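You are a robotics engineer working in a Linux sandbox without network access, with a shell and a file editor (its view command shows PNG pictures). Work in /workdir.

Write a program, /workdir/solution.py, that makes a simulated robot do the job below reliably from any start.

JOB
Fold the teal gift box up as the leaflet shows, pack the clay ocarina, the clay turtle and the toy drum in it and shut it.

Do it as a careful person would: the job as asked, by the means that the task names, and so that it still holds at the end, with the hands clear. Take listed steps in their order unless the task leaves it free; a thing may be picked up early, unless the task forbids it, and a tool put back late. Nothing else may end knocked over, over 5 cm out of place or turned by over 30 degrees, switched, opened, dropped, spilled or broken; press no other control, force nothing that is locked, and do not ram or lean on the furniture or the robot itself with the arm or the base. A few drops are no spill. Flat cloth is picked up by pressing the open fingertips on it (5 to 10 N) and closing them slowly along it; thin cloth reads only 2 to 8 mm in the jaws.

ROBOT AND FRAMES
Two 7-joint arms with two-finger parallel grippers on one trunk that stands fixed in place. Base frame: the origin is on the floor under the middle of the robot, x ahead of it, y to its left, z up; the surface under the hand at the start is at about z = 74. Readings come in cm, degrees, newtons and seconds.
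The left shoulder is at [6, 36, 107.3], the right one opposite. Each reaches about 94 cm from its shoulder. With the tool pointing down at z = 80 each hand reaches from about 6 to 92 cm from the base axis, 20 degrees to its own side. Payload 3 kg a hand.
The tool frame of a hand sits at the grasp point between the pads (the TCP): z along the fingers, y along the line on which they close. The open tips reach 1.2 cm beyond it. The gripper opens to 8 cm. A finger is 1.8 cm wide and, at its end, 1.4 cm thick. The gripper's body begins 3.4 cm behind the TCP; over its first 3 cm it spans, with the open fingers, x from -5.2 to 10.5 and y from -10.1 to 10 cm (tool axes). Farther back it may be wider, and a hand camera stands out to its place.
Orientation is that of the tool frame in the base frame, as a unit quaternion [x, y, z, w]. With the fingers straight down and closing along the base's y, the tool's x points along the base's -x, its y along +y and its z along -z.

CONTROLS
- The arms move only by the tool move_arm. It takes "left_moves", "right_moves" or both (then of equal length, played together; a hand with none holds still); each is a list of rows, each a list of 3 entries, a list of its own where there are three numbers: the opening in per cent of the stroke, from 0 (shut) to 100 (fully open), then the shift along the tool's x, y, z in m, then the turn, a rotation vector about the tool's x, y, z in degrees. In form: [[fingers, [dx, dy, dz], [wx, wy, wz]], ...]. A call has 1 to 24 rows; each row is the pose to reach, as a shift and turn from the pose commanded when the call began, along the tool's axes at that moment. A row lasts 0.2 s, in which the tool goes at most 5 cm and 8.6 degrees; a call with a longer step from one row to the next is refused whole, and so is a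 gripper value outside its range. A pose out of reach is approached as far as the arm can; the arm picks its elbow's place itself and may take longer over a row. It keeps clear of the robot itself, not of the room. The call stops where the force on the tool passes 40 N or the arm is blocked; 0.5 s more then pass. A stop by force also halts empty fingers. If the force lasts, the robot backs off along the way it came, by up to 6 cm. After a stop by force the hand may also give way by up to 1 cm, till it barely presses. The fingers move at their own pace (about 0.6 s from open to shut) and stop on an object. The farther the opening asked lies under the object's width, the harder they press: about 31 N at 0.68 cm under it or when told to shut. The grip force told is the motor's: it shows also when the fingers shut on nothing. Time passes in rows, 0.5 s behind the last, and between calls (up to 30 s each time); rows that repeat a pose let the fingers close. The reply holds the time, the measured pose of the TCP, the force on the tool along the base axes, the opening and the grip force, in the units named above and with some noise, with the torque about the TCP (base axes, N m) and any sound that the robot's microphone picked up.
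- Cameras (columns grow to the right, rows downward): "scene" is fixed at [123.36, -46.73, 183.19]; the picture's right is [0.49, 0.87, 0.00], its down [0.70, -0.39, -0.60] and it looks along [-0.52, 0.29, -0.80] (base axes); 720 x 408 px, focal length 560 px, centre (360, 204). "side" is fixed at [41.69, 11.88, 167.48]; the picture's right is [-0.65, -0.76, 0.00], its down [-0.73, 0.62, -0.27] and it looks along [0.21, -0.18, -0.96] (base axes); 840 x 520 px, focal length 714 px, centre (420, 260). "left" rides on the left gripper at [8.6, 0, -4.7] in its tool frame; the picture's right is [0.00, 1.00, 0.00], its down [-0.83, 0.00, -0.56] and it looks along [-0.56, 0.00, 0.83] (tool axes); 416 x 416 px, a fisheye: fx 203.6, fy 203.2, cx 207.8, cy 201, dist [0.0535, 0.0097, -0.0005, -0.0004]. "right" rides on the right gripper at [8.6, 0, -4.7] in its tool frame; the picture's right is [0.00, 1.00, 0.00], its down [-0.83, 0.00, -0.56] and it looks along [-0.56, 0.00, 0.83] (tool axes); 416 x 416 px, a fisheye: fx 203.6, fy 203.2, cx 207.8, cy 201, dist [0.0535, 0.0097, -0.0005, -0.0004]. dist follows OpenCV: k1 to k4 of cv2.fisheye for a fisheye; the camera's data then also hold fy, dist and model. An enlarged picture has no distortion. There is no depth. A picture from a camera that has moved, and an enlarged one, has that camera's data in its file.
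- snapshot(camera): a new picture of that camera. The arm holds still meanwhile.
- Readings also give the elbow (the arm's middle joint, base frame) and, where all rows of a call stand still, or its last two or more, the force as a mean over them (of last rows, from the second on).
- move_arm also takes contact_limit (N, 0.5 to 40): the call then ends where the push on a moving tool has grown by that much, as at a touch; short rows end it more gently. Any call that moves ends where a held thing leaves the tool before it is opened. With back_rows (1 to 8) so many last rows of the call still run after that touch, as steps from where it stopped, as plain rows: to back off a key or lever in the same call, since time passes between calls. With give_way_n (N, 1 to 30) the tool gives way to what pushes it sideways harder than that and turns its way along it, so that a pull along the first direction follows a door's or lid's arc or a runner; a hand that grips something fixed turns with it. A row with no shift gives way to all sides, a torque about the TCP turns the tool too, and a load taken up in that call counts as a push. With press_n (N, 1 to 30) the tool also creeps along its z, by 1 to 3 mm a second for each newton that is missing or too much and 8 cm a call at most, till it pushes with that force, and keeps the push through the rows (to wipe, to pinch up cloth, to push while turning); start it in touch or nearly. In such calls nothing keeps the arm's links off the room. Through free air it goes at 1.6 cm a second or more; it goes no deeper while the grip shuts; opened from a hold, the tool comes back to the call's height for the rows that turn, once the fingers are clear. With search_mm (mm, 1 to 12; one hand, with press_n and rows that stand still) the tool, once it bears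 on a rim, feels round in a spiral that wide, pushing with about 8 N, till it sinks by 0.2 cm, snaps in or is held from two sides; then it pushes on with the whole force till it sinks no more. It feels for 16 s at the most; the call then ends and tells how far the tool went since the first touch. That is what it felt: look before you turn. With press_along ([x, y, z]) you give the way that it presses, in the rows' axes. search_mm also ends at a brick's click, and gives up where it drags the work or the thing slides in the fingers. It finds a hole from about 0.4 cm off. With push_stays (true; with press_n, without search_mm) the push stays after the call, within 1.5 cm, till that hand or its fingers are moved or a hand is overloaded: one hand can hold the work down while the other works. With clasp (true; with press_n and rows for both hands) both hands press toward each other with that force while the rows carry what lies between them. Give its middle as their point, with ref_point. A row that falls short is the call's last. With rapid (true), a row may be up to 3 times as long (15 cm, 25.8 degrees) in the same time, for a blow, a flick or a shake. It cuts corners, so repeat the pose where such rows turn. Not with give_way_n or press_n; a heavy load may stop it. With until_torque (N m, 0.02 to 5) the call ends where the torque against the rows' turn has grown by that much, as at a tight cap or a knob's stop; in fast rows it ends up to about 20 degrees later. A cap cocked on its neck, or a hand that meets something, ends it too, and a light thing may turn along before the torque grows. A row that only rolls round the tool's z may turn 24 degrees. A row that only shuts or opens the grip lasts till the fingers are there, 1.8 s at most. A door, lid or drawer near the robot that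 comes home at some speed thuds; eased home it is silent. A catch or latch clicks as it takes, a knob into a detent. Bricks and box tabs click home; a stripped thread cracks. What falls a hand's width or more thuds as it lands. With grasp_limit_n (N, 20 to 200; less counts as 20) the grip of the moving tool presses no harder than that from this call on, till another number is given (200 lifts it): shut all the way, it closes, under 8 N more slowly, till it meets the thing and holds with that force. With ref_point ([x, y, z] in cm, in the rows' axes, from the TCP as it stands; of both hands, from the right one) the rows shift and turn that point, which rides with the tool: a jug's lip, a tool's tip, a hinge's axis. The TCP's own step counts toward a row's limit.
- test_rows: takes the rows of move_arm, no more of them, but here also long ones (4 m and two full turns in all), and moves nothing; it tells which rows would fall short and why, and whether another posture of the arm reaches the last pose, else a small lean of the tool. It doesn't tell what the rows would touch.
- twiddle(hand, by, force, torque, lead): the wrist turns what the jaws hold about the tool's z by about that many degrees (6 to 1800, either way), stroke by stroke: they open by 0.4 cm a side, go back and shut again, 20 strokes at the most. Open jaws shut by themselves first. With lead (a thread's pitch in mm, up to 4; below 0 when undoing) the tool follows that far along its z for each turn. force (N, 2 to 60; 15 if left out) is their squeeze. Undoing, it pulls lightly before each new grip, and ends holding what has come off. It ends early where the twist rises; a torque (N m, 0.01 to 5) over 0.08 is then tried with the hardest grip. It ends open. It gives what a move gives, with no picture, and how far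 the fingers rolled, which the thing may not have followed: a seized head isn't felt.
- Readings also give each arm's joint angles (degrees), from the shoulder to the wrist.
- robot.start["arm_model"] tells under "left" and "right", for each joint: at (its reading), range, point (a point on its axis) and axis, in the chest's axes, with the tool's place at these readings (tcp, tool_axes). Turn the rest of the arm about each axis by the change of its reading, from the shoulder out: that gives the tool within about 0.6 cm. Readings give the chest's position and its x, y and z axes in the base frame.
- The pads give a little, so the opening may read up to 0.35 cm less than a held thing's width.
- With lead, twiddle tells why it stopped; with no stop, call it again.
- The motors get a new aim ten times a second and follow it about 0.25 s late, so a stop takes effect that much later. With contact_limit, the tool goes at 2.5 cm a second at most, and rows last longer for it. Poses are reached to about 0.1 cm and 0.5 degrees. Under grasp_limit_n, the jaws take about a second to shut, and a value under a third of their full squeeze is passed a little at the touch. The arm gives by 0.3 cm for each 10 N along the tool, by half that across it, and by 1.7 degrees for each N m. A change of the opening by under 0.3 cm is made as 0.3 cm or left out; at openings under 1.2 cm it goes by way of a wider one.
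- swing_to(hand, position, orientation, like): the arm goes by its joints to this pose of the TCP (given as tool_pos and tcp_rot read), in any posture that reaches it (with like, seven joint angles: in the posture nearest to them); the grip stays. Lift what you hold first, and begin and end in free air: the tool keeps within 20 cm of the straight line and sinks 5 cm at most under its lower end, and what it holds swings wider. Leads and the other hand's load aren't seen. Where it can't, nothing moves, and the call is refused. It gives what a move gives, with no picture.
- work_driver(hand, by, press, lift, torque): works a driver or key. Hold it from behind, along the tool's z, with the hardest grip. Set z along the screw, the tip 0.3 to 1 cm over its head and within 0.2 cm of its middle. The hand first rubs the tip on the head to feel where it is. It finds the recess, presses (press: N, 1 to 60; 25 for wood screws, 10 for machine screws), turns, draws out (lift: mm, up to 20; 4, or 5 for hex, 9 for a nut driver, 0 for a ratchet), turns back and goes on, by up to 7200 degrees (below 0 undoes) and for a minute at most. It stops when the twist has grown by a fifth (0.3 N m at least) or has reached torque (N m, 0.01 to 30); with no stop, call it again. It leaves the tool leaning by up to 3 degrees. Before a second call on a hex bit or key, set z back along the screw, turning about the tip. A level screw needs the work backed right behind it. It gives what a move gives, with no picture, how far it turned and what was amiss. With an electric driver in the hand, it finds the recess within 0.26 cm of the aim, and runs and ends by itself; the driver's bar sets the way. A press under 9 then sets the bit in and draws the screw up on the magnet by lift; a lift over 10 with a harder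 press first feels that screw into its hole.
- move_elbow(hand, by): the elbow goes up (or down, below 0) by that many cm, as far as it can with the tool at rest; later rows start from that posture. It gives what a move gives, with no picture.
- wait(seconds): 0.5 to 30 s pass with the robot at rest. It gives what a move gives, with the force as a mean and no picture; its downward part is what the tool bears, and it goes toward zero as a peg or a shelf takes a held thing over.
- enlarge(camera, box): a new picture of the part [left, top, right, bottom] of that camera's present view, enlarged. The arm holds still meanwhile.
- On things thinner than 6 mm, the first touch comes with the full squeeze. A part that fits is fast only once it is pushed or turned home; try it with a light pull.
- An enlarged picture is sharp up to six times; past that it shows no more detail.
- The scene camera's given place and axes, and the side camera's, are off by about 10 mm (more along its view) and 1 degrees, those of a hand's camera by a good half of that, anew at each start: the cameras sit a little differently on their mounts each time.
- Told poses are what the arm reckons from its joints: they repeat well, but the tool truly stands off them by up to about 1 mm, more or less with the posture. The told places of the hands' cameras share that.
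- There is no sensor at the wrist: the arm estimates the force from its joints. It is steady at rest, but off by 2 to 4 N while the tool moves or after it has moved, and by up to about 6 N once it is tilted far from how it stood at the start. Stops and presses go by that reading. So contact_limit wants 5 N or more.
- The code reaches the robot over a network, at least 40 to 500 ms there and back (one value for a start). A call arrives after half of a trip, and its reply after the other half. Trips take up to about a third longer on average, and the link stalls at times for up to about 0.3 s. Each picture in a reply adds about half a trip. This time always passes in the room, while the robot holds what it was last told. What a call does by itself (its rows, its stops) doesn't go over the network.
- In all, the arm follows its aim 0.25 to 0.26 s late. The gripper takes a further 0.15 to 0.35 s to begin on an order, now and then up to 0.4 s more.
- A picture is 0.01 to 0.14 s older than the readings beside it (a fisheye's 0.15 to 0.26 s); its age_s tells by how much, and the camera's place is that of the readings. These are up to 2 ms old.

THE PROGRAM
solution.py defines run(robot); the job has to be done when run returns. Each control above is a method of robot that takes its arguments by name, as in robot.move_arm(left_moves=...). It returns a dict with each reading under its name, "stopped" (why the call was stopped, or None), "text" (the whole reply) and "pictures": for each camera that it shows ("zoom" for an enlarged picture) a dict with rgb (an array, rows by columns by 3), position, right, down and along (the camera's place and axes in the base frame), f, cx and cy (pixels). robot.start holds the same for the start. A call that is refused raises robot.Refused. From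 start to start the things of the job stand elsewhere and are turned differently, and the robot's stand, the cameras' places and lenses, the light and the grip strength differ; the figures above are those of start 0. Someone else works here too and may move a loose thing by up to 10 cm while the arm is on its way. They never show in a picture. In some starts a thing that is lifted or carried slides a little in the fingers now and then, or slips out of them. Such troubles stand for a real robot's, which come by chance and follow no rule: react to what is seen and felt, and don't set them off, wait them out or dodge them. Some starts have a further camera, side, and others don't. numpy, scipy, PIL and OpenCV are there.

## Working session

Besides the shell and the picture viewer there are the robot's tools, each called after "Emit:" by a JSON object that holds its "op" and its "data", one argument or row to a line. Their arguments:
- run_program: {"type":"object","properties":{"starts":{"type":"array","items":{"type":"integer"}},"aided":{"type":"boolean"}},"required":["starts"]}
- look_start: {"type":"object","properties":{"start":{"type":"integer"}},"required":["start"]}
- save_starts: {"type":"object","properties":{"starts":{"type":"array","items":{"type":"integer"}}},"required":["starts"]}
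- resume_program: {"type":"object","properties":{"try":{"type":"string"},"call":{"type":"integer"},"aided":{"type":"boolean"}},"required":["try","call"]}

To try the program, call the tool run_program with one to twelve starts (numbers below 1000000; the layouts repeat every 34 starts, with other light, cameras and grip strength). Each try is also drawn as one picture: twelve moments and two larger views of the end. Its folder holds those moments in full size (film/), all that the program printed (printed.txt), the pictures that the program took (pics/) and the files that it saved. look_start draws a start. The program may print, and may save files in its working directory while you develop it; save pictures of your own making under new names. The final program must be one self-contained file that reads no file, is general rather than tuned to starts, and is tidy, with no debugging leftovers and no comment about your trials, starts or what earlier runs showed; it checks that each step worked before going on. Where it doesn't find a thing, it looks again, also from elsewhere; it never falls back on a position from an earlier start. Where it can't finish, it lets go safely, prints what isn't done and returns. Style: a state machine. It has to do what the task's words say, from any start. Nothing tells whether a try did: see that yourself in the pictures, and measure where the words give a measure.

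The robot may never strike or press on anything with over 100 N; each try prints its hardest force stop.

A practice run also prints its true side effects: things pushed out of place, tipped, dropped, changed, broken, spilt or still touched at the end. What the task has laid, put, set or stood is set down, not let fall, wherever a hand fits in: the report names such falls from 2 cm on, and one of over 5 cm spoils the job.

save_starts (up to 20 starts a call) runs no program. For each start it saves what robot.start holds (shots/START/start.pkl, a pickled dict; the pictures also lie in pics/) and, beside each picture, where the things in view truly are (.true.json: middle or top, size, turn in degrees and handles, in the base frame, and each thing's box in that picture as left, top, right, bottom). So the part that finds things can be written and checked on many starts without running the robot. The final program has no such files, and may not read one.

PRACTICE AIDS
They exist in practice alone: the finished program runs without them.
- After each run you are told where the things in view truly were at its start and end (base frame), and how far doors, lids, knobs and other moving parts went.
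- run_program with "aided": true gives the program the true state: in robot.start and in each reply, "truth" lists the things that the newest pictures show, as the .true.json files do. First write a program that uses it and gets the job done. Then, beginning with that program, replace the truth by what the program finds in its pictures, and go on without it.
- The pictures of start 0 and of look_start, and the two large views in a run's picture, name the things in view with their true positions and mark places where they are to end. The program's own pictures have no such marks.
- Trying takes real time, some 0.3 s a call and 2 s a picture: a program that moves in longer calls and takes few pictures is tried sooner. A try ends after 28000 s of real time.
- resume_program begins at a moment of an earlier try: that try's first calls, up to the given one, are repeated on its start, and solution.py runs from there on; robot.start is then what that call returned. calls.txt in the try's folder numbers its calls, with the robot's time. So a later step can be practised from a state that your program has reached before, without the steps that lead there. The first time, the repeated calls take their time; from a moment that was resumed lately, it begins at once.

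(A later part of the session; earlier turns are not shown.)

```bash
cd /workdir; cat src/f_steps.py
```

```text
# ---------------------------------------------------------------- folding

AJAR = {'back wall': 89, 'lid': 54, 'flap': 57}


def lifted(pose, by):
    return pose._replace(place=pose.place + vec(0, 0, by))


def over(pose, height):
    """That pose with the fingertips at this height over the table."""
    return lifted(pose, TABLE + height - pose.place[2] - TIP * pose.axes[2, 2])


class Crease:
    """One spot on a crease, with a panel of that length lying flat beyond it."""

    def __init__(self, box, way, at, length, beside):
        self.box, self.way, self.at, self.length, self.beside = box, way, at, length, vec(*beside)

    def point(self, out, z):
        return vec(*self.beside + (self.at + out) * unit(self.way), z)

    def on_panel(self, angle, radius):
        """How far out and up the panel's outer face is at that fold and radius."""
        return radius * unit(angle) + SKIN * vec(sind(angle), 1 - cosd(angle))

    def finger_back(self, out, z, head, tilt=0.0, lean=0.0):
        """The back of the shut fingers faces the crease; the hand tilts away from it."""
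        sense = sind(self.way - head)
        return self.box.pose(self.point(out, z), head, lean, sense * tilt, aside=-sense * FINGER)

    def finger_side(self, out, z, lean, ahead=HALF_WIDTH):
        """The side of the shut fingers faces the crease; the camera faces away from it."""
        return self.box.pose(self.point(out, z), self.way, lean, ahead=-ahead)


class Lid:
    """Poses of the open hand that shuts the lid, for given folds of back wall, lid and flap."""

    def __init__(self, box, hand):
        self.box, self.hand, self.side = box, hand, SIDE[hand]

    @staticmethod
    def on_lid(back, lid, inset):
        return vec(END_AT, SKIN) + WALL * unit(back) + (LID - inset) * unit(back + lid) + SKIN * unit(back + lid - 90)

    @staticmethod
    def on_flap(back, lid, flap, out):
        return (vec(END_AT, SKIN) + WALL * unit(back) + LID * unit(back + lid)
                + out * unit(back + lid + flap) + SKIN * unit(back + lid + flap - 90))

    def pose(self, point, tilt, opening, aside):
        return self.box.pose((3 * self.side, *point), outward(self.hand), 8, self.side * tilt, opening,
                             aside=self.side * aside)

    def pushing(self, back, lid, flap, tilt, opening):
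        """The leading finger is on the flap."""
        pad = back + lid + flap > 180 - tilt
        point = self.on_flap(back, lid, flap, 3.4 - FINGER * pad)
        return self.pose(point, tilt, opening, -opening / 2 - FINGER * (not pad))

    def tucking(self, back, lid, flap, inset, hover):
        """One pad is on the flap, the other on or over the lid."""
        point = self.on_flap(back, lid, flap, 2.2)
        span = point - self.on_lid(back, lid, inset) - hover * unit(back + lid - 90)
        opening = np.linalg.norm(span)
        return self.pose(point, np.degrees(np.arctan2(span[1], -span[0])), opening, -opening / 2)

    def closing(self, back, lid, tilt, opening):
        """The trailing finger is on the lid."""
        return self.pose(self.on_lid(back, lid, 2.6), tilt, opening, opening / 2)


def through(shape, *keys):
    """The poses of that shape on the way from each of these sets of numbers to the next."""
    way = []
    for a, b in zip(vec(*keys), vec(*keys[1:])):
        count = int(max(abs(sum(b[:2] - a[:2])) / 2.5, abs(b[2] - a[2]) / 5)) + 1
        way += [shape(*a + (b - a) * share) for share in steps(0, 1, 1 / count)]
    return way


class Folder:
    """The hand movements that fold the box. Each takes the box as it was last seen."""

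    def __init__(self, arms):
        self.arms = arms

    def hold(self, hand, pose, force):
        """Comes down on the card and keeps it pressed to the table."""
        self.arms.go(hand, lifted(pose, 0.6))
        self.arms.touch(hand, lifted(pose, -0.9))
        self.arms.press(hand, force, stay=True)
        if abs(self.arms.measured(hand).place[2] - pose.place[2]) > 0.9:
            raise Failed('the %s hand found nothing to hold down' % hand)

    def take_wall(self, hand, pose, force=30):
        if not 0.12 < self.arms.grip(hand, pose, force) < 0.7:
            raise Failed('the %s hand did not get hold of the card' % hand)

    def lift_edge(self, hand, crease, head, force, top=48):
        """Feels for a flat panel's edge, bites into it with that force and raises it: it then stays off the table."""
        def finger(out, z=0.0, tilt=0.0):
            return crease.finger_back(out, level + z, head, tilt)

        def push():
            return (arms.force(hand) - free) @ out

        arms, edge, level = self.arms, crease.length, 0.0
        out = crease.box.axes @ vec(*unit(crease.way), 0)
        arms.go(hand, over(finger(edge + 0.9), arms.tips(hand)[2] - TABLE), finger(edge + 1.1, 1.5))
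        if arms.touch(hand, finger(edge + 0.9, 0.3), step=0.25):
            raise Failed('something lies in the way of the %s hand' % hand)
        if arms.touch(hand, finger(edge + 0.9, -0.25), step=0.06):
            level = np.clip(arms.tips(hand)[2] - TABLE + 0.02, -0.08, 0.08)
        arms.go(hand, finger(edge + 0.8))
        free = arms.force(hand)
        for _ in range(6):
            arms.touch(hand, finger(edge - 1.2), step=0.15)
            felt, bite = edge + (arms.measured(hand).place - finger(edge).place) @ out, 0.28
            arms.go(hand, finger(felt - bite))
            if push() > 3.3:
                break
        else:
            raise Failed('the %s hand did not feel the edge' % hand)
        while push() < force and bite < 0.6:
            bite += 0.12
            arms.go(hand, finger(felt - bite))
        crease.at += felt - edge
        arms.go(hand, *[finger(*crease.on_panel(a, edge - bite), np.interp(a, (10, 50), (0, 15))) for a in steps(0, top, 3)])
        arms.go(hand, finger(edge + 1, 2.15, 10), step=1)

    def push_over(self, hand, crease, finger, top, force=0, dwell=0):
        """Gets under a raised panel and folds it to that angle, or till it resists with that force.

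        finger(out, z, angle) gives the poses. The crease sets further while the finger dwells there for so many rows.
        """
        def at(angle):
            radius = crease.length - np.interp(angle, (15, 50, 90, 130), (0.25, 0.8, 1.2, 1.0))
            return finger(*crease.on_panel(angle, radius) - (0, np.interp(angle, (15, 50, 75), (0.6, 0.4, 0))), angle)

        easy = top - 25 if force else top
        self.arms.go(hand, finger(crease.length + 1, 2.2, 15), finger(crease.length + 0.8, 0.5, 15), at(15))
        self.arms.go(hand, *map(at, steps(15, easy, 5.5)), *[at(easy)] * dwell)
        if force:
            self.arms.go(hand, *map(at, steps(easy, top, 1.8)), contact_limit=force)
        self.arms.go(hand, *map(at, steps(easy, 0.45 * top, 10)))

    def drag(self, box, goal):
        """Moves the flat blank to a new stand under the fingertips, which slip by about a fifth of the way."""
        arms = self.arms
        stands = [Box(*box.stand + share * (goal - box.stand)) for share in np.linspace(-0.12, 1.12, 5)]
        ways = {hand: [stand.pose((10.2 * SIDE[hand], 0, 0.45), outward(hand), 8, 0, 6) for stand in stands]
                for hand in HANDS}
        if max(stretch(hand, pose) for hand in HANDS for pose in ways[hand]) > REACH + 1.5:
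            way = [stand.pose((0, 0, 0.45), outward('right'), 8, 0, 6) for stand in stands]
            ways = {'right': way}
            self.stand_aside('left')
        arms.move({hand: [over(way[0], 12), lifted(way[0], 0.6)] for hand, way in ways.items()})
        arms.move({hand: [lifted(way[0], -0.9)] for hand, way in ways.items()}, step=0.3, contact_limit=5)
        arms.move({hand: [arms.aim[hand]] * 5 for hand in ways}, press_n=9)
        arms.move({hand: [lifted(pose, arms.aim[hand].place[2] - pose.place[2]) for pose in way[1:]]
                   for hand, way in ways.items()}, step=0.6, turn=2, press_n=9)
        arms.move({hand: [arms.raised(hand, 3)] for hand in ways}, step=1)

    def slide(self, box, goal):
        """Moves the box to a new stand by a side wall, if one is up."""
        arms = self.arms

        def way(hand):
            slant = 90 - box.folds[hand + ' side']
            stands = [Frame(*box.stand + share * (goal - box.stand), box.mirror) for share in np.linspace(0, 1, 13)]
            return [stand.pose((SIDE[hand] * (SIDE_AT + 3 * sind(slant)), 0, 3.1), 90, 0, -SIDE[hand] * slant)
                    for stand in stands]

        hands = [hand for hand in HANDS
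                 if box.folds[hand + ' side'] > 55 and all(within_wrist(hand, pose) for pose in way(hand))]
        if not hands:
            self.drag(box, goal)
            return
        hand = min(hands, key=lambda hand: max(stretch(hand, pose) for pose in way(hand)))
        start, *rest = way(hand)
        self.stand_aside(OTHER[hand])
        arms.go(hand, over(start, 16)._replace(opening=3.5), start._replace(opening=3.5))
        self.take_wall(hand, start)
        arms.go(hand, *rest, step=0.8, turn=3)
        arms.go(hand, *[rest[-1]._replace(opening=3.0)] * 2)

    def stand_aside(self, hand):
        self.arms.go(hand, Frame(0, 0).pose((48, 36 * SIDE[hand], 35), 180 - 90 * SIDE[hand], opening=8))

    def fold_side(self, box, hand):
        """Folds a side far past upright, since it springs back, while the other hand holds the base."""
        other, crease = OTHER[hand], Crease(box, outward(hand), SIDE_AT, WALL, (0, 0))
        holding = box.pose((3.8 * SIDE[other], 0, 0.45), outward(other), 10, 0, 4)
        flat = box.folds[hand + ' side'] < 14
        ready = crease.finger_back(WALL + 2, 12, 90) if flat else crease.finger_side(WALL + 1, 12, 9)
        self.arms.move({hand: [ready], other: [over(holding, 12)]})
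        self.hold(other, holding, 24)
        if flat:
            self.lift_edge(hand, crease, 90, 8, 52)
        self.push_over(hand, crease, lambda out, z, _: crease.finger_side(out, z, 9), 162, 27)
        self.arms.go(hand, self.arms.raised(hand, 4))

    def square_sides(self, box):
        """Pushes sides that have sunk upright again, from both hands at once."""
        creases = {hand: Crease(box, outward(hand), SIDE_AT, WALL, (0, 2)) for hand in HANDS}

        def way(*points, **options):
            self.arms.move({hand: [crease.finger_side(out, z, 10) for out, z in points]
                            for hand, crease in creases.items()}, **options)

        way((6, 13), (6, 1.5))
        way((3.5, 1.5), (0.9, 3.6), step=0.5)
        way((-0.3, 3.8), step=0.15, contact_limit=10)
        way((1.5, 3.8), (2, 13), step=1.5)

    def fold_ears(self, box, hand, ends):
        """One open hand sweeps a side's ears in, its inner finger backing the wall; the other holds the far side."""
        arms, s, other = self.arms, SIDE[hand], OTHER[hand]

        def holding(slant, opening=0.0):
            return box.pose((-s * (SIDE_AT + 2.6 * sind(slant)), 0, SKIN + 2.6 * cosd(slant)), 90, 0, s * slant, opening)

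        def spanning(end, inner, outer):
            inner, outer = vec(*inner) * (s, end), vec(*outer) * (s, end)
            head = np.degrees(np.arctan2(*(outer - inner)[::-1] * end)) - 90 * s
            return box.pose((*(inner + outer) / 2, 2.6), head, 8 * cosd(outward(hand) - head),
                            8 * sind(outward(hand) - head), np.linalg.norm(outer - inner) - 1.3)

        arms.move({hand: [box.pose((14 * s, 0, 13), outward(hand), 12, 0, 6.5)], other: [over(holding(8, 5), 12)]})
        arms.go(other, holding(8, 5))
        self.take_wall(other, holding(8))
        arms.go(other, lifted(holding(20), -0.1), turn=4)
        for end in ends:
            way = [spanning(end, *fingers) for fingers in (
                ((5.9, 3), (12.2, 9.3)), ((6.65, 3), (9.3, 10.3)), ((6.65, 2.5), (7, 10.6)), ((6.65, 2), (5, 10)),
                ((6.4, 0.5), (4.4, 8.2)), ((6, -2), (4.4, 5.6)), ((6, -3.5), (5.2, 4.2)), ((6, -4.5), (6, 3.4)))]
            arms.go(hand, lifted(way[0], 6), way[0])
            arms.go(hand, *way[1:], way[-1], step=0.9, turn=4)
            arms.go(hand, *way[-2:2:-1], lifted(way[3], 6), step=1.5)
        arms.go(hand, box.pose((15 * s, 0, 14), outward(hand), 12, 0, 6.5))
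        arms.go(other, holding(8), *[holding(8, 4)] * 3, turn=4)

    def hold_lid_flat(self, box, hand):
        pose = flat_lid_holder(box, hand)
        self.arms.go(hand, over(pose, 14))
        self.hold(hand, pose, 22)

    def curl_front(self, box):
        """Stands the inner wall up, to have a handle for the front wall."""
        hand, other = roles(box)
        head, crease = outward(hand), Crease(box, 270, 12.45, INNER_EDGE - 12.45, (0, 0))

        def at(angle):
            """The finger rises with the edge: a downward drag would fold the inner wall before the wall top."""
            out, z = crease.on_panel(angle, crease.length)
            lag = np.interp(angle, (10, 25, 60, 100), (0.8, 0.6, 0.2, 0.6))
            return crease.finger_back(out, z - lag, head, np.interp(angle, (10, 45, 100), (10, 17, 15)))

        self.hold_lid_flat(box, other)
        self.arms.go(hand, crease.finger_back(crease.length + 1, 14, head))
        if box.folds['wall top'] + box.folds['inner wall'] < 14:
            self.lift_edge(hand, crease, head, 4.5, 52)
        self.arms.go(hand, *[crease.finger_back(crease.length + 0.8, z, head, 10) for z in (2.2, 0.3)], at(10))
        self.arms.go(hand, *map(at, steps(10, 100, 4)))
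        self.arms.go(hand, *map(at, steps(100, 45, 10)))

    def raise_front(self, box):
        """Grips the inner wall and carries the front wall up by it."""
        arms, (hand, other) = self.arms, roles(box)

        def pose(y, z, opening, tilt=0.0):
            return box.pose((0, y, z), outward(hand), 4, SIDE[hand] * tilt, opening)

        def carried(angle):
            tilt = np.interp(angle, (0, 30, 90), (0, 10, 15))
            y = -END_AT - WALL * cosd(angle) + np.interp(angle, (0, 20, 70, 90), (-0.33, 0, 0.18, 0))
            return pose(y + 2.25 * sind(tilt), SKIN + WALL * sind(angle) + 2.25 * cosd(tilt), 0, tilt)

        self.hold_lid_flat(box, other)
        arms.go(hand, pose(-13.9, 14, 8), pose(-13.9, 2.2, 8))
        arms.go(hand, *[pose(-12.6 - opening / 6, 2.4 - opening / 40, opening) for opening in steps(8, 1, 0.5)])
        self.take_wall(hand, carried(0))
        arms.go(hand, *map(carried, steps(0, 87, 3)))
        arms.go(hand, *[pose(-7 - opening / 2, 7.6, opening) for opening in steps(0, 8, 1)], pose(-11, 14, 8))

    def hold_ears(self, box, hand):
        """Draws both back ears in and down: that holds the tray, with its sides upright and all ears low."""
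        arms = self.arms
        pose = box.pose((0, 6.85, 5), 90, 32, 0, 8)
        arms.go(hand, over(pose, 14), over(pose, 6.7))
        arms.touch(hand, over(pose, 4.5))
        arms.press(hand, 14, [arms.raised(hand, 0, opening) for opening in np.repeat((7.3, 6.6, 5.8, 5), 4)])
        arms.press(hand, 16, stay=True)
        if arms.tips(hand)[2] < TABLE + 4.3:
            raise Failed('the %s hand slipped off the ears' % hand)

    def tuck_front(self, box):
        """Sweeps the inner wall over the ears and down into the tray, and fastens it there."""
        arms, (hand, other) = self.arms, roles(box)
        s = SIDE[hand]

        def leading(y, z, opening=4.6, tilt=0.0):
            """The back of the finger that faces the lid is there; the hand tilts toward the front."""
            return box.pose((3 * s, y, z), outward(hand), 2, -s * tilt, opening, aside=s * (opening / 2 + FINGER))

        if box.folds['wall top'] + box.folds['inner wall'] < 70:
            keys = (-14.5, 7.3), (-11, 7.6), (-9, 8), (-6, 7.9), (-3.5, 7), (-3, 5.8)
        else:
            keys = (-6, 7.2, 8, 25), (1, 7.6, 8, 25), (-2, 6.2, 4.8, 15)
        arms.go(hand, lifted(leading(*keys[0]), 7))
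        self.hold_ears(box, other)
        arms.go(hand, leading(*keys[0]))
        arms.go(hand, *[leading(*key) for key in keys[1:]], step=0.6, turn=3)
        if not arms.go(hand, leading(-2.8, 4.5, 4.2), leading(-3.1, 1.25, 4.2), step=0.3, contact_limit=28):
            self.seat_tabs(box)
        arms.go(hand, *[arms.aim[hand]._replace(opening=4.6)] * 3, leading(-3.3, 8), leading(-9, 12))
        arms.go(other, arms.raised(other, 3), step=1)

    def straddling(self, box, opening, tilt=0.0):
        hand = roles(box)[0]
        return box.pose((3 * SIDE[hand], -6.83, 1.25), outward(hand), 2, SIDE[hand] * tilt, opening)

    def seat_tabs(self, box):
        """Pinches the inner wall to the front wall, rocking it over the base, and presses its tabs home by the palm."""
        arms, hand = self.arms, roles(box)[0]
        arms.go(hand, *[self.straddling(box, opening) for opening in np.repeat((3.4, 2.6, 1.8), 3)], grasp_limit_n=40)
        for _ in range(6):
            width = arms.grip(hand, self.straddling(box, 0), 40)
            if width <= 1.1:
                break
            arms.go(hand, *[self.straddling(box, 0, tilt) for tilt in (3, 6, 6, 3, 0, -3, -3, 0, 0)], grasp_limit_n=40)
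        if 0.7 < width <= 1.1:
            lightly = self.straddling(box, width - 0.2)
            arms.go(hand, *[lightly] * 6)
            arms.touch(hand, lifted(lightly, -1), step=0.15)
            arms.press(hand, 20, [arms.aim[hand]] * 6)
            arms.press(hand, 16, [arms.raised(hand, 0, 2.0)] * 6)

    def reseat_tabs(self, box):
        hand, astride = roles(box)[0], self.straddling(box, 4.2)
        self.arms.go(hand, over(astride, 14), over(astride, 6))
        self.arms.go(hand, astride, step=0.5, contact_limit=10)
        self.seat_tabs(box)
        self.arms.go(hand, *[self.arms.raised(hand, 0, 4.2)] * 3, over(astride, 12))

    def lid_holder(self, box, hand, spot, angle, clear=0.0):
        """The pose that holds the lid at that spot (U, Y and the hand's lean) while it slopes by that angle."""
        s, (u, y, lean) = SIDE[hand], spot
        point = vec(END_AT, 0.3 + HALF_WIDTH * sind(lean)) + (y - END_AT) * unit(angle) + clear * unit(angle + 90)
        return box.pose((u * s, *point), outward(hand), lean, -s * min(angle, box.lid_slope(), 30), 4)

    def hold_lid(self, box, hand, spot):
        """Presses the lid, which may slope up, flat to the table."""
        way = [self.lid_holder(box, hand, spot, angle) for angle in steps(box.lid_slope() + 12, 5, 4)]
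        self.arms.set_elbows(ELBOWS_OUT)
        self.arms.go(hand, over(way[0], 18), *way)
        self.arms.make_room(hand)
        self.hold(hand, self.lid_holder(box, hand, spot, 0, 0.15), 24)

    def release_lid(self, box, hand, spot):
        top = box.lid_slope() + 8
        self.arms.go(hand, *[self.lid_holder(box, hand, spot, angle) for angle in steps(0, top, 3)],
                     self.lid_holder(box, hand, spot, top, 8))

    def hold_tray(self, box, hand):
        pose = tray_holder(box, hand)
        self.arms.go(hand, over(pose, 16))
        self.hold(hand, pose, 15)

    def bend_flap(self, box):
        """Folds the flap just past upright: it has to stay springy to hold the lid shut."""
        (other, hand), spot = roles(box), (5.2, 17, 18)
        head, crease = outward(hand), Crease(box, 90, FLAP_AT - 0.1, FLAP, (4.4 * SIDE[hand], 0))
        ready = crease.finger_back(FLAP + 1.5, 4, head, 0, 3)
        beside = ready._replace(place=ready.place + 9 * SIDE[hand] * box.axes[:, 0])
        self.hold_lid(box, other, spot)
        self.arms.go(hand, over(beside, 14), beside, ready)
        if box.folds['flap'] < 14:
            self.lift_edge(hand, crease, head, 8)
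        self.push_over(hand, crease, lambda out, z, angle: crease.finger_back(
            out, z, head, np.interp(angle, (15, 50, 100), (8, 15, 10)), np.interp(angle, (30, 90), (0, 8))), 100)
        self.arms.go(hand, ready, beside, over(beside, 14))
        self.release_lid(box, other, spot)

    def push_ears(self, box, hand):
        """Pushes both back ears in once more: one that stands out a little would wedge the back wall."""
        def pose(y, z=2.8):
            return box.pose((0, y, z), 90, 25, 0, 6)

        self.arms.go(hand, pose(12, 16), pose(12))
        self.arms.go(hand, pose(5.4), step=0.8)
        self.arms.go(hand, pose(9), pose(12, 12), step=2)

    def raise_back(self, box):
        """Carries the back wall upright by the flap, lets the lid sink back and folds the flap over again."""
        arms, (other, hand) = self.arms, roles(box)
        s, pinch = SIDE[hand], 1.5
        back, lid = (box.folds['back wall'], box.folds['lid']) if box.lid_slope() > 5 else (0.0, 0.0)

        def carried(angle, bend, tilt, opening=0.0):
            point = vec(END_AT, SKIN) + WALL * unit(angle) + (LID - 0.05) * unit(angle + bend) + pinch * unit(90 + tilt)
            return box.pose((3 * s, *point + opening / 8 * unit(tilt)), outward(hand), 10, -s * tilt, opening)

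        first = min(back + lid, 20)
        self.hold_tray(box, other)
        if back < 10:
            self.push_ears(box, hand)
        arms.go(hand, over(carried(back, lid, first, 8), 20), *[carried(back, lid, first, o) for o in steps(8.5, 1, 0.5)])
        self.take_wall(hand, carried(back, lid, first))
        pinch += arms.measured(hand).place[2] - carried(back, lid, first).place[2]
        arms.go(hand, *[carried(angle, np.clip(0.3 * angle, lid, 6), np.interp(angle, (back, 50), (first, 14)))
                        for angle in steps(back, 92, 2)])
        arms.go(hand, *[carried(angle, 0, np.interp(angle, (22, 70), (31, 14))) for angle in steps(92, 22, 3)])
        arms.go(hand, *[carried(22 + opening, 0, 31 - 1.5 * opening, opening) for opening in steps(0, 7, 1)])
        arms.go(hand, arms.raised(hand, 7))

    def fold_wing(self, box, hand):
        """Folds this hand's wing right over, so that it then stays upright."""
        crease, spot = Crease(box, outward(hand), WING_AT, WING, (0, 20.2)), (4.7, 19.6, 7)
        self.hold_lid(box, OTHER[hand], spot)
        self.arms.go(hand, crease.finger_side(WING + 4.5, 14, 9), crease.finger_side(WING + 2.5, 4, 9))
        self.arms.make_room(hand)
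        if box.folds[hand + ' wing'] < 14:
            self.arms.go(hand, crease.finger_back(WING + 2.2, 4, 90))
            self.lift_edge(hand, crease, 90, 8)
        self.push_over(hand, crease, lambda out, z, _: crease.finger_side(out, z, 9), 175, dwell=7)
        self.arms.go(hand, self.arms.raised(hand, 4), box.pose((18 * SIDE[hand], 14, 16), outward(hand)))
        self.release_lid(box, OTHER[hand], spot)

    def swing_lid(self, box):
        """Swings the lid over by its flap, till it is ajar. The other hand ends where its camera sees that."""
        arms, (other, hand) = self.arms, roles(box)
        pushing = Lid(box, hand).pushing
        back, lid, flap = box.folds['back wall'], box.folds['lid'], np.clip(box.folds['flap'], 38, 56)
        first, upright, ajar = (back, lid, flap, 10, 2), (88, 30, 61, 10, 3.6), (*AJAR.values(), -16, 3.6)
        if back + lid >= 110:
            arms.go(hand, lifted(pushing(*ajar), 12))
            arms.go(hand, pushing(*ajar), step=0.6)
        else:
            behind = pushing(*first)._replace(place=pushing(*first).place + 1.5 * box.axes[:, 1])
            keys = [key for key in ((48, 16, 60, 15, 3), (70, 22, 62, 15, 3.6)) if sum(key[:2]) > back + lid + 18]
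            self.hold_tray(box, other)
            arms.go(hand, *[lifted(behind, 8)] * 3)
            arms.go(hand, behind, pushing(*first))
            arms.go(hand, *through(pushing, first, (back + 6, lid + 5, flap + 8, 12, 2), *keys, upright))
            arms.go(other, arms.raised(other, 1), box.pose((18.7 * SIDE[other], -6, 9), 270, 20, 0, 8))
            if arms.go(hand, *through(pushing, upright, ajar), contact_limit=13):
                raise Failed('a wing caught on a side wall')
        arms.go(other, box.pose((26 * SIDE[other], 2, 14), outward(other), opening=8))

    def tuck_flap(self, box):
        """Bends the flap in, with the other hand behind the box as a stop, and starts it down inside the front wall."""
        arms, (other, hand) = self.arms, roles(box)
        lid, s = Lid(box, hand), SIDE[other]

        def backstop(y, z, u=0.0, lean=33):
            return box.pose((s * u, y, z), 90, lean, 0, 8)

        arms.go(other, backstop(14, 12, 22, 10), backstop(12.5, 6), backstop(10, 4))
        arms.go(other, backstop(8.05, 4), step=0.4)
        arms.go(hand, *through(lid.tucking, (89, 54, 57, 0.8, 0.8), (89, 56, 70, 1.2, 0.7), (89, 58, 85, 1.8, 0.4),
                               (89, 60, 107, 2.4, 0.2), (89, 68, 107, 2.6, 0)))
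        jammed = arms.go(hand, *through(lid.tucking, (89, 68, 107, 2.6, 0), (89, 77, 107, 2.6, 0)), contact_limit=14)
        if not jammed:
            arms.go(hand, *through(lid.closing, (89, 77, -35, 3.1), (89, 78, -12, 4), (89, 80, 5, 4.6)))
        arms.go(other, backstop(11, 4.2), backstop(14, 14, 20, 10))
        if jammed:
            raise Failed('the flap caught on the front wall')

    def press_lid(self, box):
        """Pushes the lid level with the rim, and no deeper."""
        arms, hand = self.arms, roles(box)[1]
        way = through(Lid(box, hand).closing, (89, 80, 5, 4.6), (88.5, 86, 5, 4.6), (88.5, 92.5, 4, 4.6))
        if box.lid_slope() >= 160:
            arms.go(hand, lifted(way[0], 10), lifted(way[0], 2.5))
        arms.go(hand, *way, step=0.2)
        arms.go(hand, arms.raised(hand, 1.5), step=0.4)
```

```bash
cd /workdir; cat src/g_job.py
```

```text
# ---------------------------------------------------------------- the job

WIDE, CLOSE = [53, 46, 363, 356], [128, 116, 288, 276]      # parts of a hand camera's picture
SIDES = ['left side', 'right side']
BACK_EARS = ['left back ear', 'right back ear']
EARS = BACK_EARS + ['left front ear', 'right front ear']
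FRONT = ['front wall', 'wall top', 'inner wall']
TRAY = dict.fromkeys(SIDES + EARS + FRONT, 90)
TOP = ['back wall', 'lid', 'flap', 'left wing', 'right wing']
OVERVIEWS = [{'left': ((62, 15, 30), 180, -34), 'right': ((59, -15, 30), 180, -34)},
             {'left': ((64, 8, 29), 0, 0), 'right': ((67, -24, 29), 0, 0)},
             {'left': ((70, 12, 30), 90, -10), 'right': ((70, -18, 30), 270, 10)}]


class Job:
    """The state machine. Each state acts, looks at the result and names the state that follows."""

    def __init__(self, robot):
        self.robot = robot
        self.arms = Arms(robot)
        self.folder = Folder(self.arms)
        self.mounts = {hand: np.zeros(6) for hand in HANDS}
        self.box = self.desk = None
        self.toys = {}
        self.loose = []         # creases that may have moved since the last look
        self.expected = {}      # where the step under way should leave them

    # -- looking

    def view(self, hand, part=WIDE):
        picture = self.robot.enlarge(camera=hand, box=part)['pictures']['zoom']
        view = View(hand, picture, self.arms.measured(hand).axes)
        view.mount(self.mounts[hand])
        return view

    def rise(self):
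        """Takes both hands up and a little apart, clear of the box."""
        arms = self.arms
        low = TABLE + 16 - min(arms.tips(hand)[2] for hand in HANDS)
        if low > 1:
            heights = {hand: np.clip(TABLE + 30 - arms.tips(hand)[2], 0, low) for hand in HANDS}
            arms.move({hand: [arms.shifted(hand, height * vec(0, 0.25 * SIDE[hand], 1))]
                       for hand, height in heights.items()})

    def views_from(self, poses):
        self.rise()
        self.arms.move({hand: [pose] * 3 for hand, pose in poses.items()})
        self.arms.set_elbows(ELBOWS_UP)
        return [self.view(hand) for hand in HANDS]

    def overview(self, index):
        return self.views_from({hand: Frame(0, 0).pose(*spot, opening=8) for hand, spot in OVERVIEWS[index].items()})

    def views_of_box(self):
        span = self.box.local(self.box.refolded(self.expected).edges())[:, 1]
        return self.views_from({hand: self.box.pose((15 * SIDE[hand], (span.min() + span.max()) / 2, 28),
                                                    outward(hand), opening=8) for hand in HANDS})

    def match(self, views):
        """The box that explains these views best, starting from what was last seen and what was expected."""
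        guesses = [self.box.refolded(self.expected), self.box][:2 if self.expected else 1]
        best = min((fit_box(views, guess, self.loose) for guess in guesses), key=lambda box: misfit(views, box))
        if misfit(views, best) > 0.06:
            found = [fit_box(views, box, self.loose) for guess in guesses for box in search_box(views, guess.folds)]
            best = min([best, *found], key=lambda box: misfit(views, box))
        return best

    def look(self):
        """Finds the box and the toys anew. A box that has moved far is looked at again from its new place."""
        for attempt in range(4):
            views = self.views_of_box() if attempt != 2 else self.overview(0)
            found = self.match(views)
            good = misfit(views, found) < 0.2
            moved = np.linalg.norm((found.origin - self.box.origin))
            if good:
                self.move_box(found)
                self.expected = {}
                self.see_toys(views)
                if moved < 5 and attempt != 2:
                    return
        raise Failed('the box is not to be made out')

    def move_box(self, box):
        """Notes where the box is now, and with it the toys that are packed."""
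        old, new = Frame(*self.box.stand), Frame(*box.stand)
        for name in KINDS.keys() - self.unpacked():
            place, heading = self.toys[name]
            self.toys[name] = Toy(new.world(old.local(place)), heading + box.stand[2] - self.box.stand[2])
        self.box = box

    def see_toys(self, views):
        """Notes where the toys are; one that these views don't show keeps its place."""
        seen = {name: find_toy(views, kind, self.desk, self.box) for name, kind in KINDS.items()}
        self.toys.update({name: toy for name, toy in seen.items() if toy})
        return [name for name, toy in seen.items() if toy]

    def folded(self, names, least):
        return all(self.box.folds[name] > least for name in names)

    # -- states

    def survey(self):
        """Finds the flat blank, and by it the true mounts of the cameras; then the table and the toys."""
        self.arms.move({hand: [over(self.arms.aim[hand], 33)] for hand in HANDS})     # clear of the leaflet's top
        views = self.overview(0)
        found = search_box(views, {})
        if not found:
            found = search_box(self.overview(2), {})
        if not found:
            raise Failed('the blank is not in sight')
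        self.box = min(found, key=lambda box: misfit(views, box))
        views += self.views_of_box() + self.overview(1)
        box, mounts = calibrate(views, self.box)
        if max(np.median(np.abs(view.gaps(box, view.skyline(box)))) for view in views) > 0.8:
            raise Failed('the views of the blank disagree')
        self.box, self.mounts, self.desk = box, mounts, Desk(views, box)
        self.see_toys(views)
        return 'place'

    def site(self, phase, always=False):
        """Slides the box if the phase can't well be done where it stands. Tells whether it did."""
        loose_toys = {name: toy for name, toy in self.toys.items() if name in self.unpacked()}
        siting = Siting(self.box, phase, self.desk, loose_toys)
        trouble = siting.trouble(self.box.stand, phase) + lack(6, abs(self.box.stand[2] - siting.yaw))
        if trouble < 1.2 and not always:
            return False
        goal = siting.best()
        if np.abs(goal - self.box.stand).max() < 1.5 or not always and siting.trouble(goal, phase) > trouble - 0.8:
            return False
        self.folder.slide(self.box, goal)
        self.move_box(Box(*goal, self.box.folds))
        self.look()
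        return True

    def place(self):
        return 'place' if self.site('tray', always=True) and self.site('tray') else 'sides'

    def sides(self):
        self.loose = SIDES
        hands = [hand for hand in ('right', 'left') if not self.folded([hand + ' side'], 73)]
        if not hands:
            return 'ears'
        if not self.site('tray'):
            self.expected = {hands[0] + ' side': 82}
            self.folder.fold_side(self.box, hands[0])
            self.look()
        return 'sides'

    def ears(self):
        self.loose = SIDES + EARS
        if not self.folded(SIDES, 62):
            self.expected = dict.fromkeys(SIDES, 76)
            self.folder.square_sides(self.box)
            self.look()
            return 'ears'
        for hand in ('right', 'left'):
            ends = {end: hand + name for end, name in ((1, ' back ear'), (-1, ' front ear'))
                    if not self.folded([hand + name], 72)}
            if ends:
                if not self.site('tray'):
                    self.expected = dict.fromkeys(ends.values(), 84)
                    self.folder.fold_ears(self.box, hand, ends)
                    self.look()
                return 'ears'
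        return 'front wall'

    def front_wall(self):
        self.loose = SIDES + FRONT
        folds = self.box.folds
        if folds['front wall'] > 22:
            return 'inner wall'
        if self.site('tray'):
            return 'front wall'
        if folds['wall top'] + folds['inner wall'] < 30:
            self.expected = {'wall top': 32, 'inner wall': 13}
            self.folder.curl_front(self.box)
        else:
            self.expected = {'front wall': 40}
            self.folder.raise_front(self.box)
        self.look()
        return 'front wall'

    def inner_wall(self):
        self.loose = SIDES + FRONT + BACK_EARS
        if self.folded(['front wall'], 80):
            return 'tabs'
        if not self.folded(BACK_EARS, 72):
            return 'ears'
        if not self.site('tray'):
            self.expected, self.arms.clicks = TRAY, 0
            self.folder.tuck_front(self.box)
            self.look()
        return 'inner wall'

    def tabs(self):
        """The wall may stand wedged though its tabs are not in their slots: only their click tells."""
        if not self.folded(['front wall'], 80):
            return 'inner wall'
        if self.arms.clicks:
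            self.box = self.box.refolded(TRAY)
            return 'back wall'
        self.expected = {'front wall': 52, 'wall top': 54, 'inner wall': 55}
        self.folder.reseat_tabs(self.box)
        self.look()
        return 'tabs'

    def back_wall(self):
        self.loose = TOP
        if self.folded(['back wall'], 12) and self.folded(['flap'], 36):
            return 'wings'
        if self.site('lid'):
            return 'back wall'
        if not self.folded(['flap'], 22):
            self.expected = {'flap': 50}
            self.folder.bend_flap(self.box)
        else:
            self.expected = {'back wall': 23, 'lid': 8, 'flap': 46}
            self.folder.raise_back(self.box)
        self.look()
        return 'back wall'

    def wings(self):
        hands = [hand for hand in HANDS if not self.folded([hand + ' wing'], 89)]
        if not hands:
            return 'pack'
        if not self.site('lid'):
            self.expected = {hands[0] + ' wing': 93}
            self.folder.fold_wing(self.box, hands[0])
            self.look()
        return 'wings'

    def unpacked(self):
        return [name for name in KINDS if name not in self.toys or not stowed(name, self.toys[name], self.box, 0.4)]

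    def pack(self):
        if not self.unpacked():
            return 'shut'
        name = self.unpacked()[0]
        if name not in self.toys:
            if not any(name in self.see_toys(self.overview(index)) for index in range(len(OVERVIEWS))):
                raise Failed('the %s is not in sight' % name)
        else:
            self.lay_in(name, *self.pick_up(name))
            self.look()
        return 'pack'

    def surroundings(self, name, spare=0.0):
        """The other toys, and points of all that is in the way. The tray's rim counts as lower by spare."""
        others, edges = {other: toy for other, toy in self.toys.items() if other != name}, self.box.edges()
        edges[:, 2] -= spare * (edges[:, 2] < TABLE + WALL + 0.5)
        return others, np.vstack([self.desk.obstacles, edges, toy_points(others)])

    def pick_up(self, name):
        """Goes to the toy, takes a last close look at it and grips it. Gives the hand and where it is to go."""
        arms = self.arms
        others, points = self.surroundings(name)
        slots = {hand: slot(name, hand, self.box, others, points) for hand in HANDS}
        ways = grasps(name, self.toys[name], self.surroundings(name, spare=1.5)[1])     # the palm may come down on it
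        hand = min(ways, key=lambda hand: ways[hand][0] + slots[hand][0])
        pose = ways[hand][1]
        self.folder.stand_aside(OTHER[hand])
        above = pose._replace(place=pose.place - 9 * pose.axes[:, 2])
        arms.go(hand, over(above, 20), lifted(above, 3))
        if hand == 'left':      # its forearm has to pass over the leaflet
            arms.move_elbow(hand, 12)
        arms.go(hand, above, above, above)
        planned = self.toys.pop(name)
        toy = find_toy([self.view(hand, CLOSE)], KINDS[name], self.desk, self.box)
        if toy:
            self.toys[name] = toy
        if not toy or np.linalg.norm(toy.place - planned.place) > 1.5:
            raise Failed('the %s is not where it was seen' % name)
        pose = pose._replace(place=pose.place + toy.place - planned.place)
        arms.go(hand, pose._replace(place=pose.place - 2.8 * pose.axes[:, 2]), step=2.5)
        if arms.touch(hand, pose, step=0.5) and arms.aim[hand].place[2] > pose.place[2] + 0.7:
            raise Failed('the fingers met something beside the %s' % name)
        width = arms.grip(hand, arms.aim[hand], 22)
        if width < 2.5:
            raise Failed('the %s was missed' % name)
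        if width > 2 * KINDS[name].sizes[1] + 1.3:
            arms.touch(hand, arms.shifted(hand, vec(0, -4, 0.2)), step=0.5)
            raise Failed('the %s was held by its ends only, and has been drawn clear for a better grip' % name)
        return hand, slots[hand][1]

    def lay_in(self, name, hand, goal):
        arms, width = self.arms, self.arms.opening(hand)
        _, points = self.surroundings(name)
        start = arms.aim[hand]
        rolling = 2.4 * start.axes[2, 0]    # a toy that was taken at a slant lands tilted and rolls back
        goal = Pose(goal.place + rolling * goal.axes[:, 0], goal.axes, 0.0)
        for height in np.arange(7.5, 18, 1.5):
            way = [over(start, height), over(goal, height)]
            if all(clearance(pose._replace(opening=width), points, KINDS[name].radius) > 1
                   for pose in arms.between(hand, *way)):
                break
        del self.toys[name]
        for poses, step in ((way, 2.5), ([lifted(goal, 1.5)], 1.5)):
            arms.go(hand, *poses, step=step, turn=7)
            if not arms.holds_toy(hand):
                raise Failed('the %s has slipped out' % name)
        arms.touch(hand, lifted(goal, -0.6), step=0.25)
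        arms.go(hand, *[arms.aim[hand]._replace(opening=min(8.0, arms.opening(hand) + 0.9))] * 4)
        arms.go(hand, arms.raised(hand, 6), step=1.5)

    def shut(self):
        """The lid springs back to well under 160 degrees unless its flap is in."""
        slope = self.box.lid_slope()
        if slope > 178:
            return 'done'
        if slope < 110 and self.site('shut'):
            return 'shut'
        if slope < 160:
            self.expected = {'back wall': 65, 'lid': 22}    # where a lid that is let go on its way comes to rest
            self.folder.swing_lid(self.box)
            views, ajar = [self.view(roles(self.box)[0])], self.box.refolded(AJAR)
            if misfit(views, ajar) > misfit(views, ajar.refolded({'back wall': 25, 'lid': 0})):
                raise Failed('the lid did not follow the finger')
            self.box = ajar
            self.folder.tuck_flap(self.box)
        self.expected = {'back wall': 88, 'lid': 93, 'flap': 90}
        self.folder.press_lid(self.box)
        self.look()
        return 'shut'

    # -- running

    def let_go(self):
        """After a mishap: sets down what is carried, frees the hands that grip and then lifts both clear."""
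        arms = self.arms

        def free(hand):
            if arms.holds_toy(hand):
                arms.touch(hand, over(arms.aim[hand], GRASP_LEVEL), step=0.5)
            if arms.grips(hand):
                arms.go(hand, *[arms.raised(hand, 0, min(8.0, arms.opening(hand) + 1))] * 3)
            arms.go(hand, arms.raised(hand, 3), step=1)

        for action in (*[partial(free, hand) for hand in sorted(HANDS, key=arms.grips, reverse=True)],
                       self.rise, arms.unwind):
            try:
                action()
            except (Failed, self.robot.Refused) as error:
                print('While letting go:', error)

    def run(self, state='survey'):
        visits = Counter()
        while state != 'done':
            visits[state] += 1
            if visits[state] > VISITS[state]:
                self.let_go()
                print('Not done:', ', '.join(list(VISITS)[list(VISITS).index(state):]))
                return
            try:
                if self.arms.upset and self.desk:
                    self.look()
                self.arms.upset = False
                state = getattr(self, state.replace(' ', '_'))()
            except (Failed, self.robot.Refused) as error:
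                print('Trouble with %s: %s' % (state, error))
                self.let_go()
                self.arms.upset = True
        print('The box is folded, packed and shut.')


VISITS = {'survey': 4, 'place': 4, 'sides': 9, 'ears': 8, 'front wall': 8, 'inner wall': 8, 'tabs': 6, 'back wall': 9,
          'wings': 7, 'pack': 14, 'shut': 9}


def run(robot):
    Job(robot).run()
```

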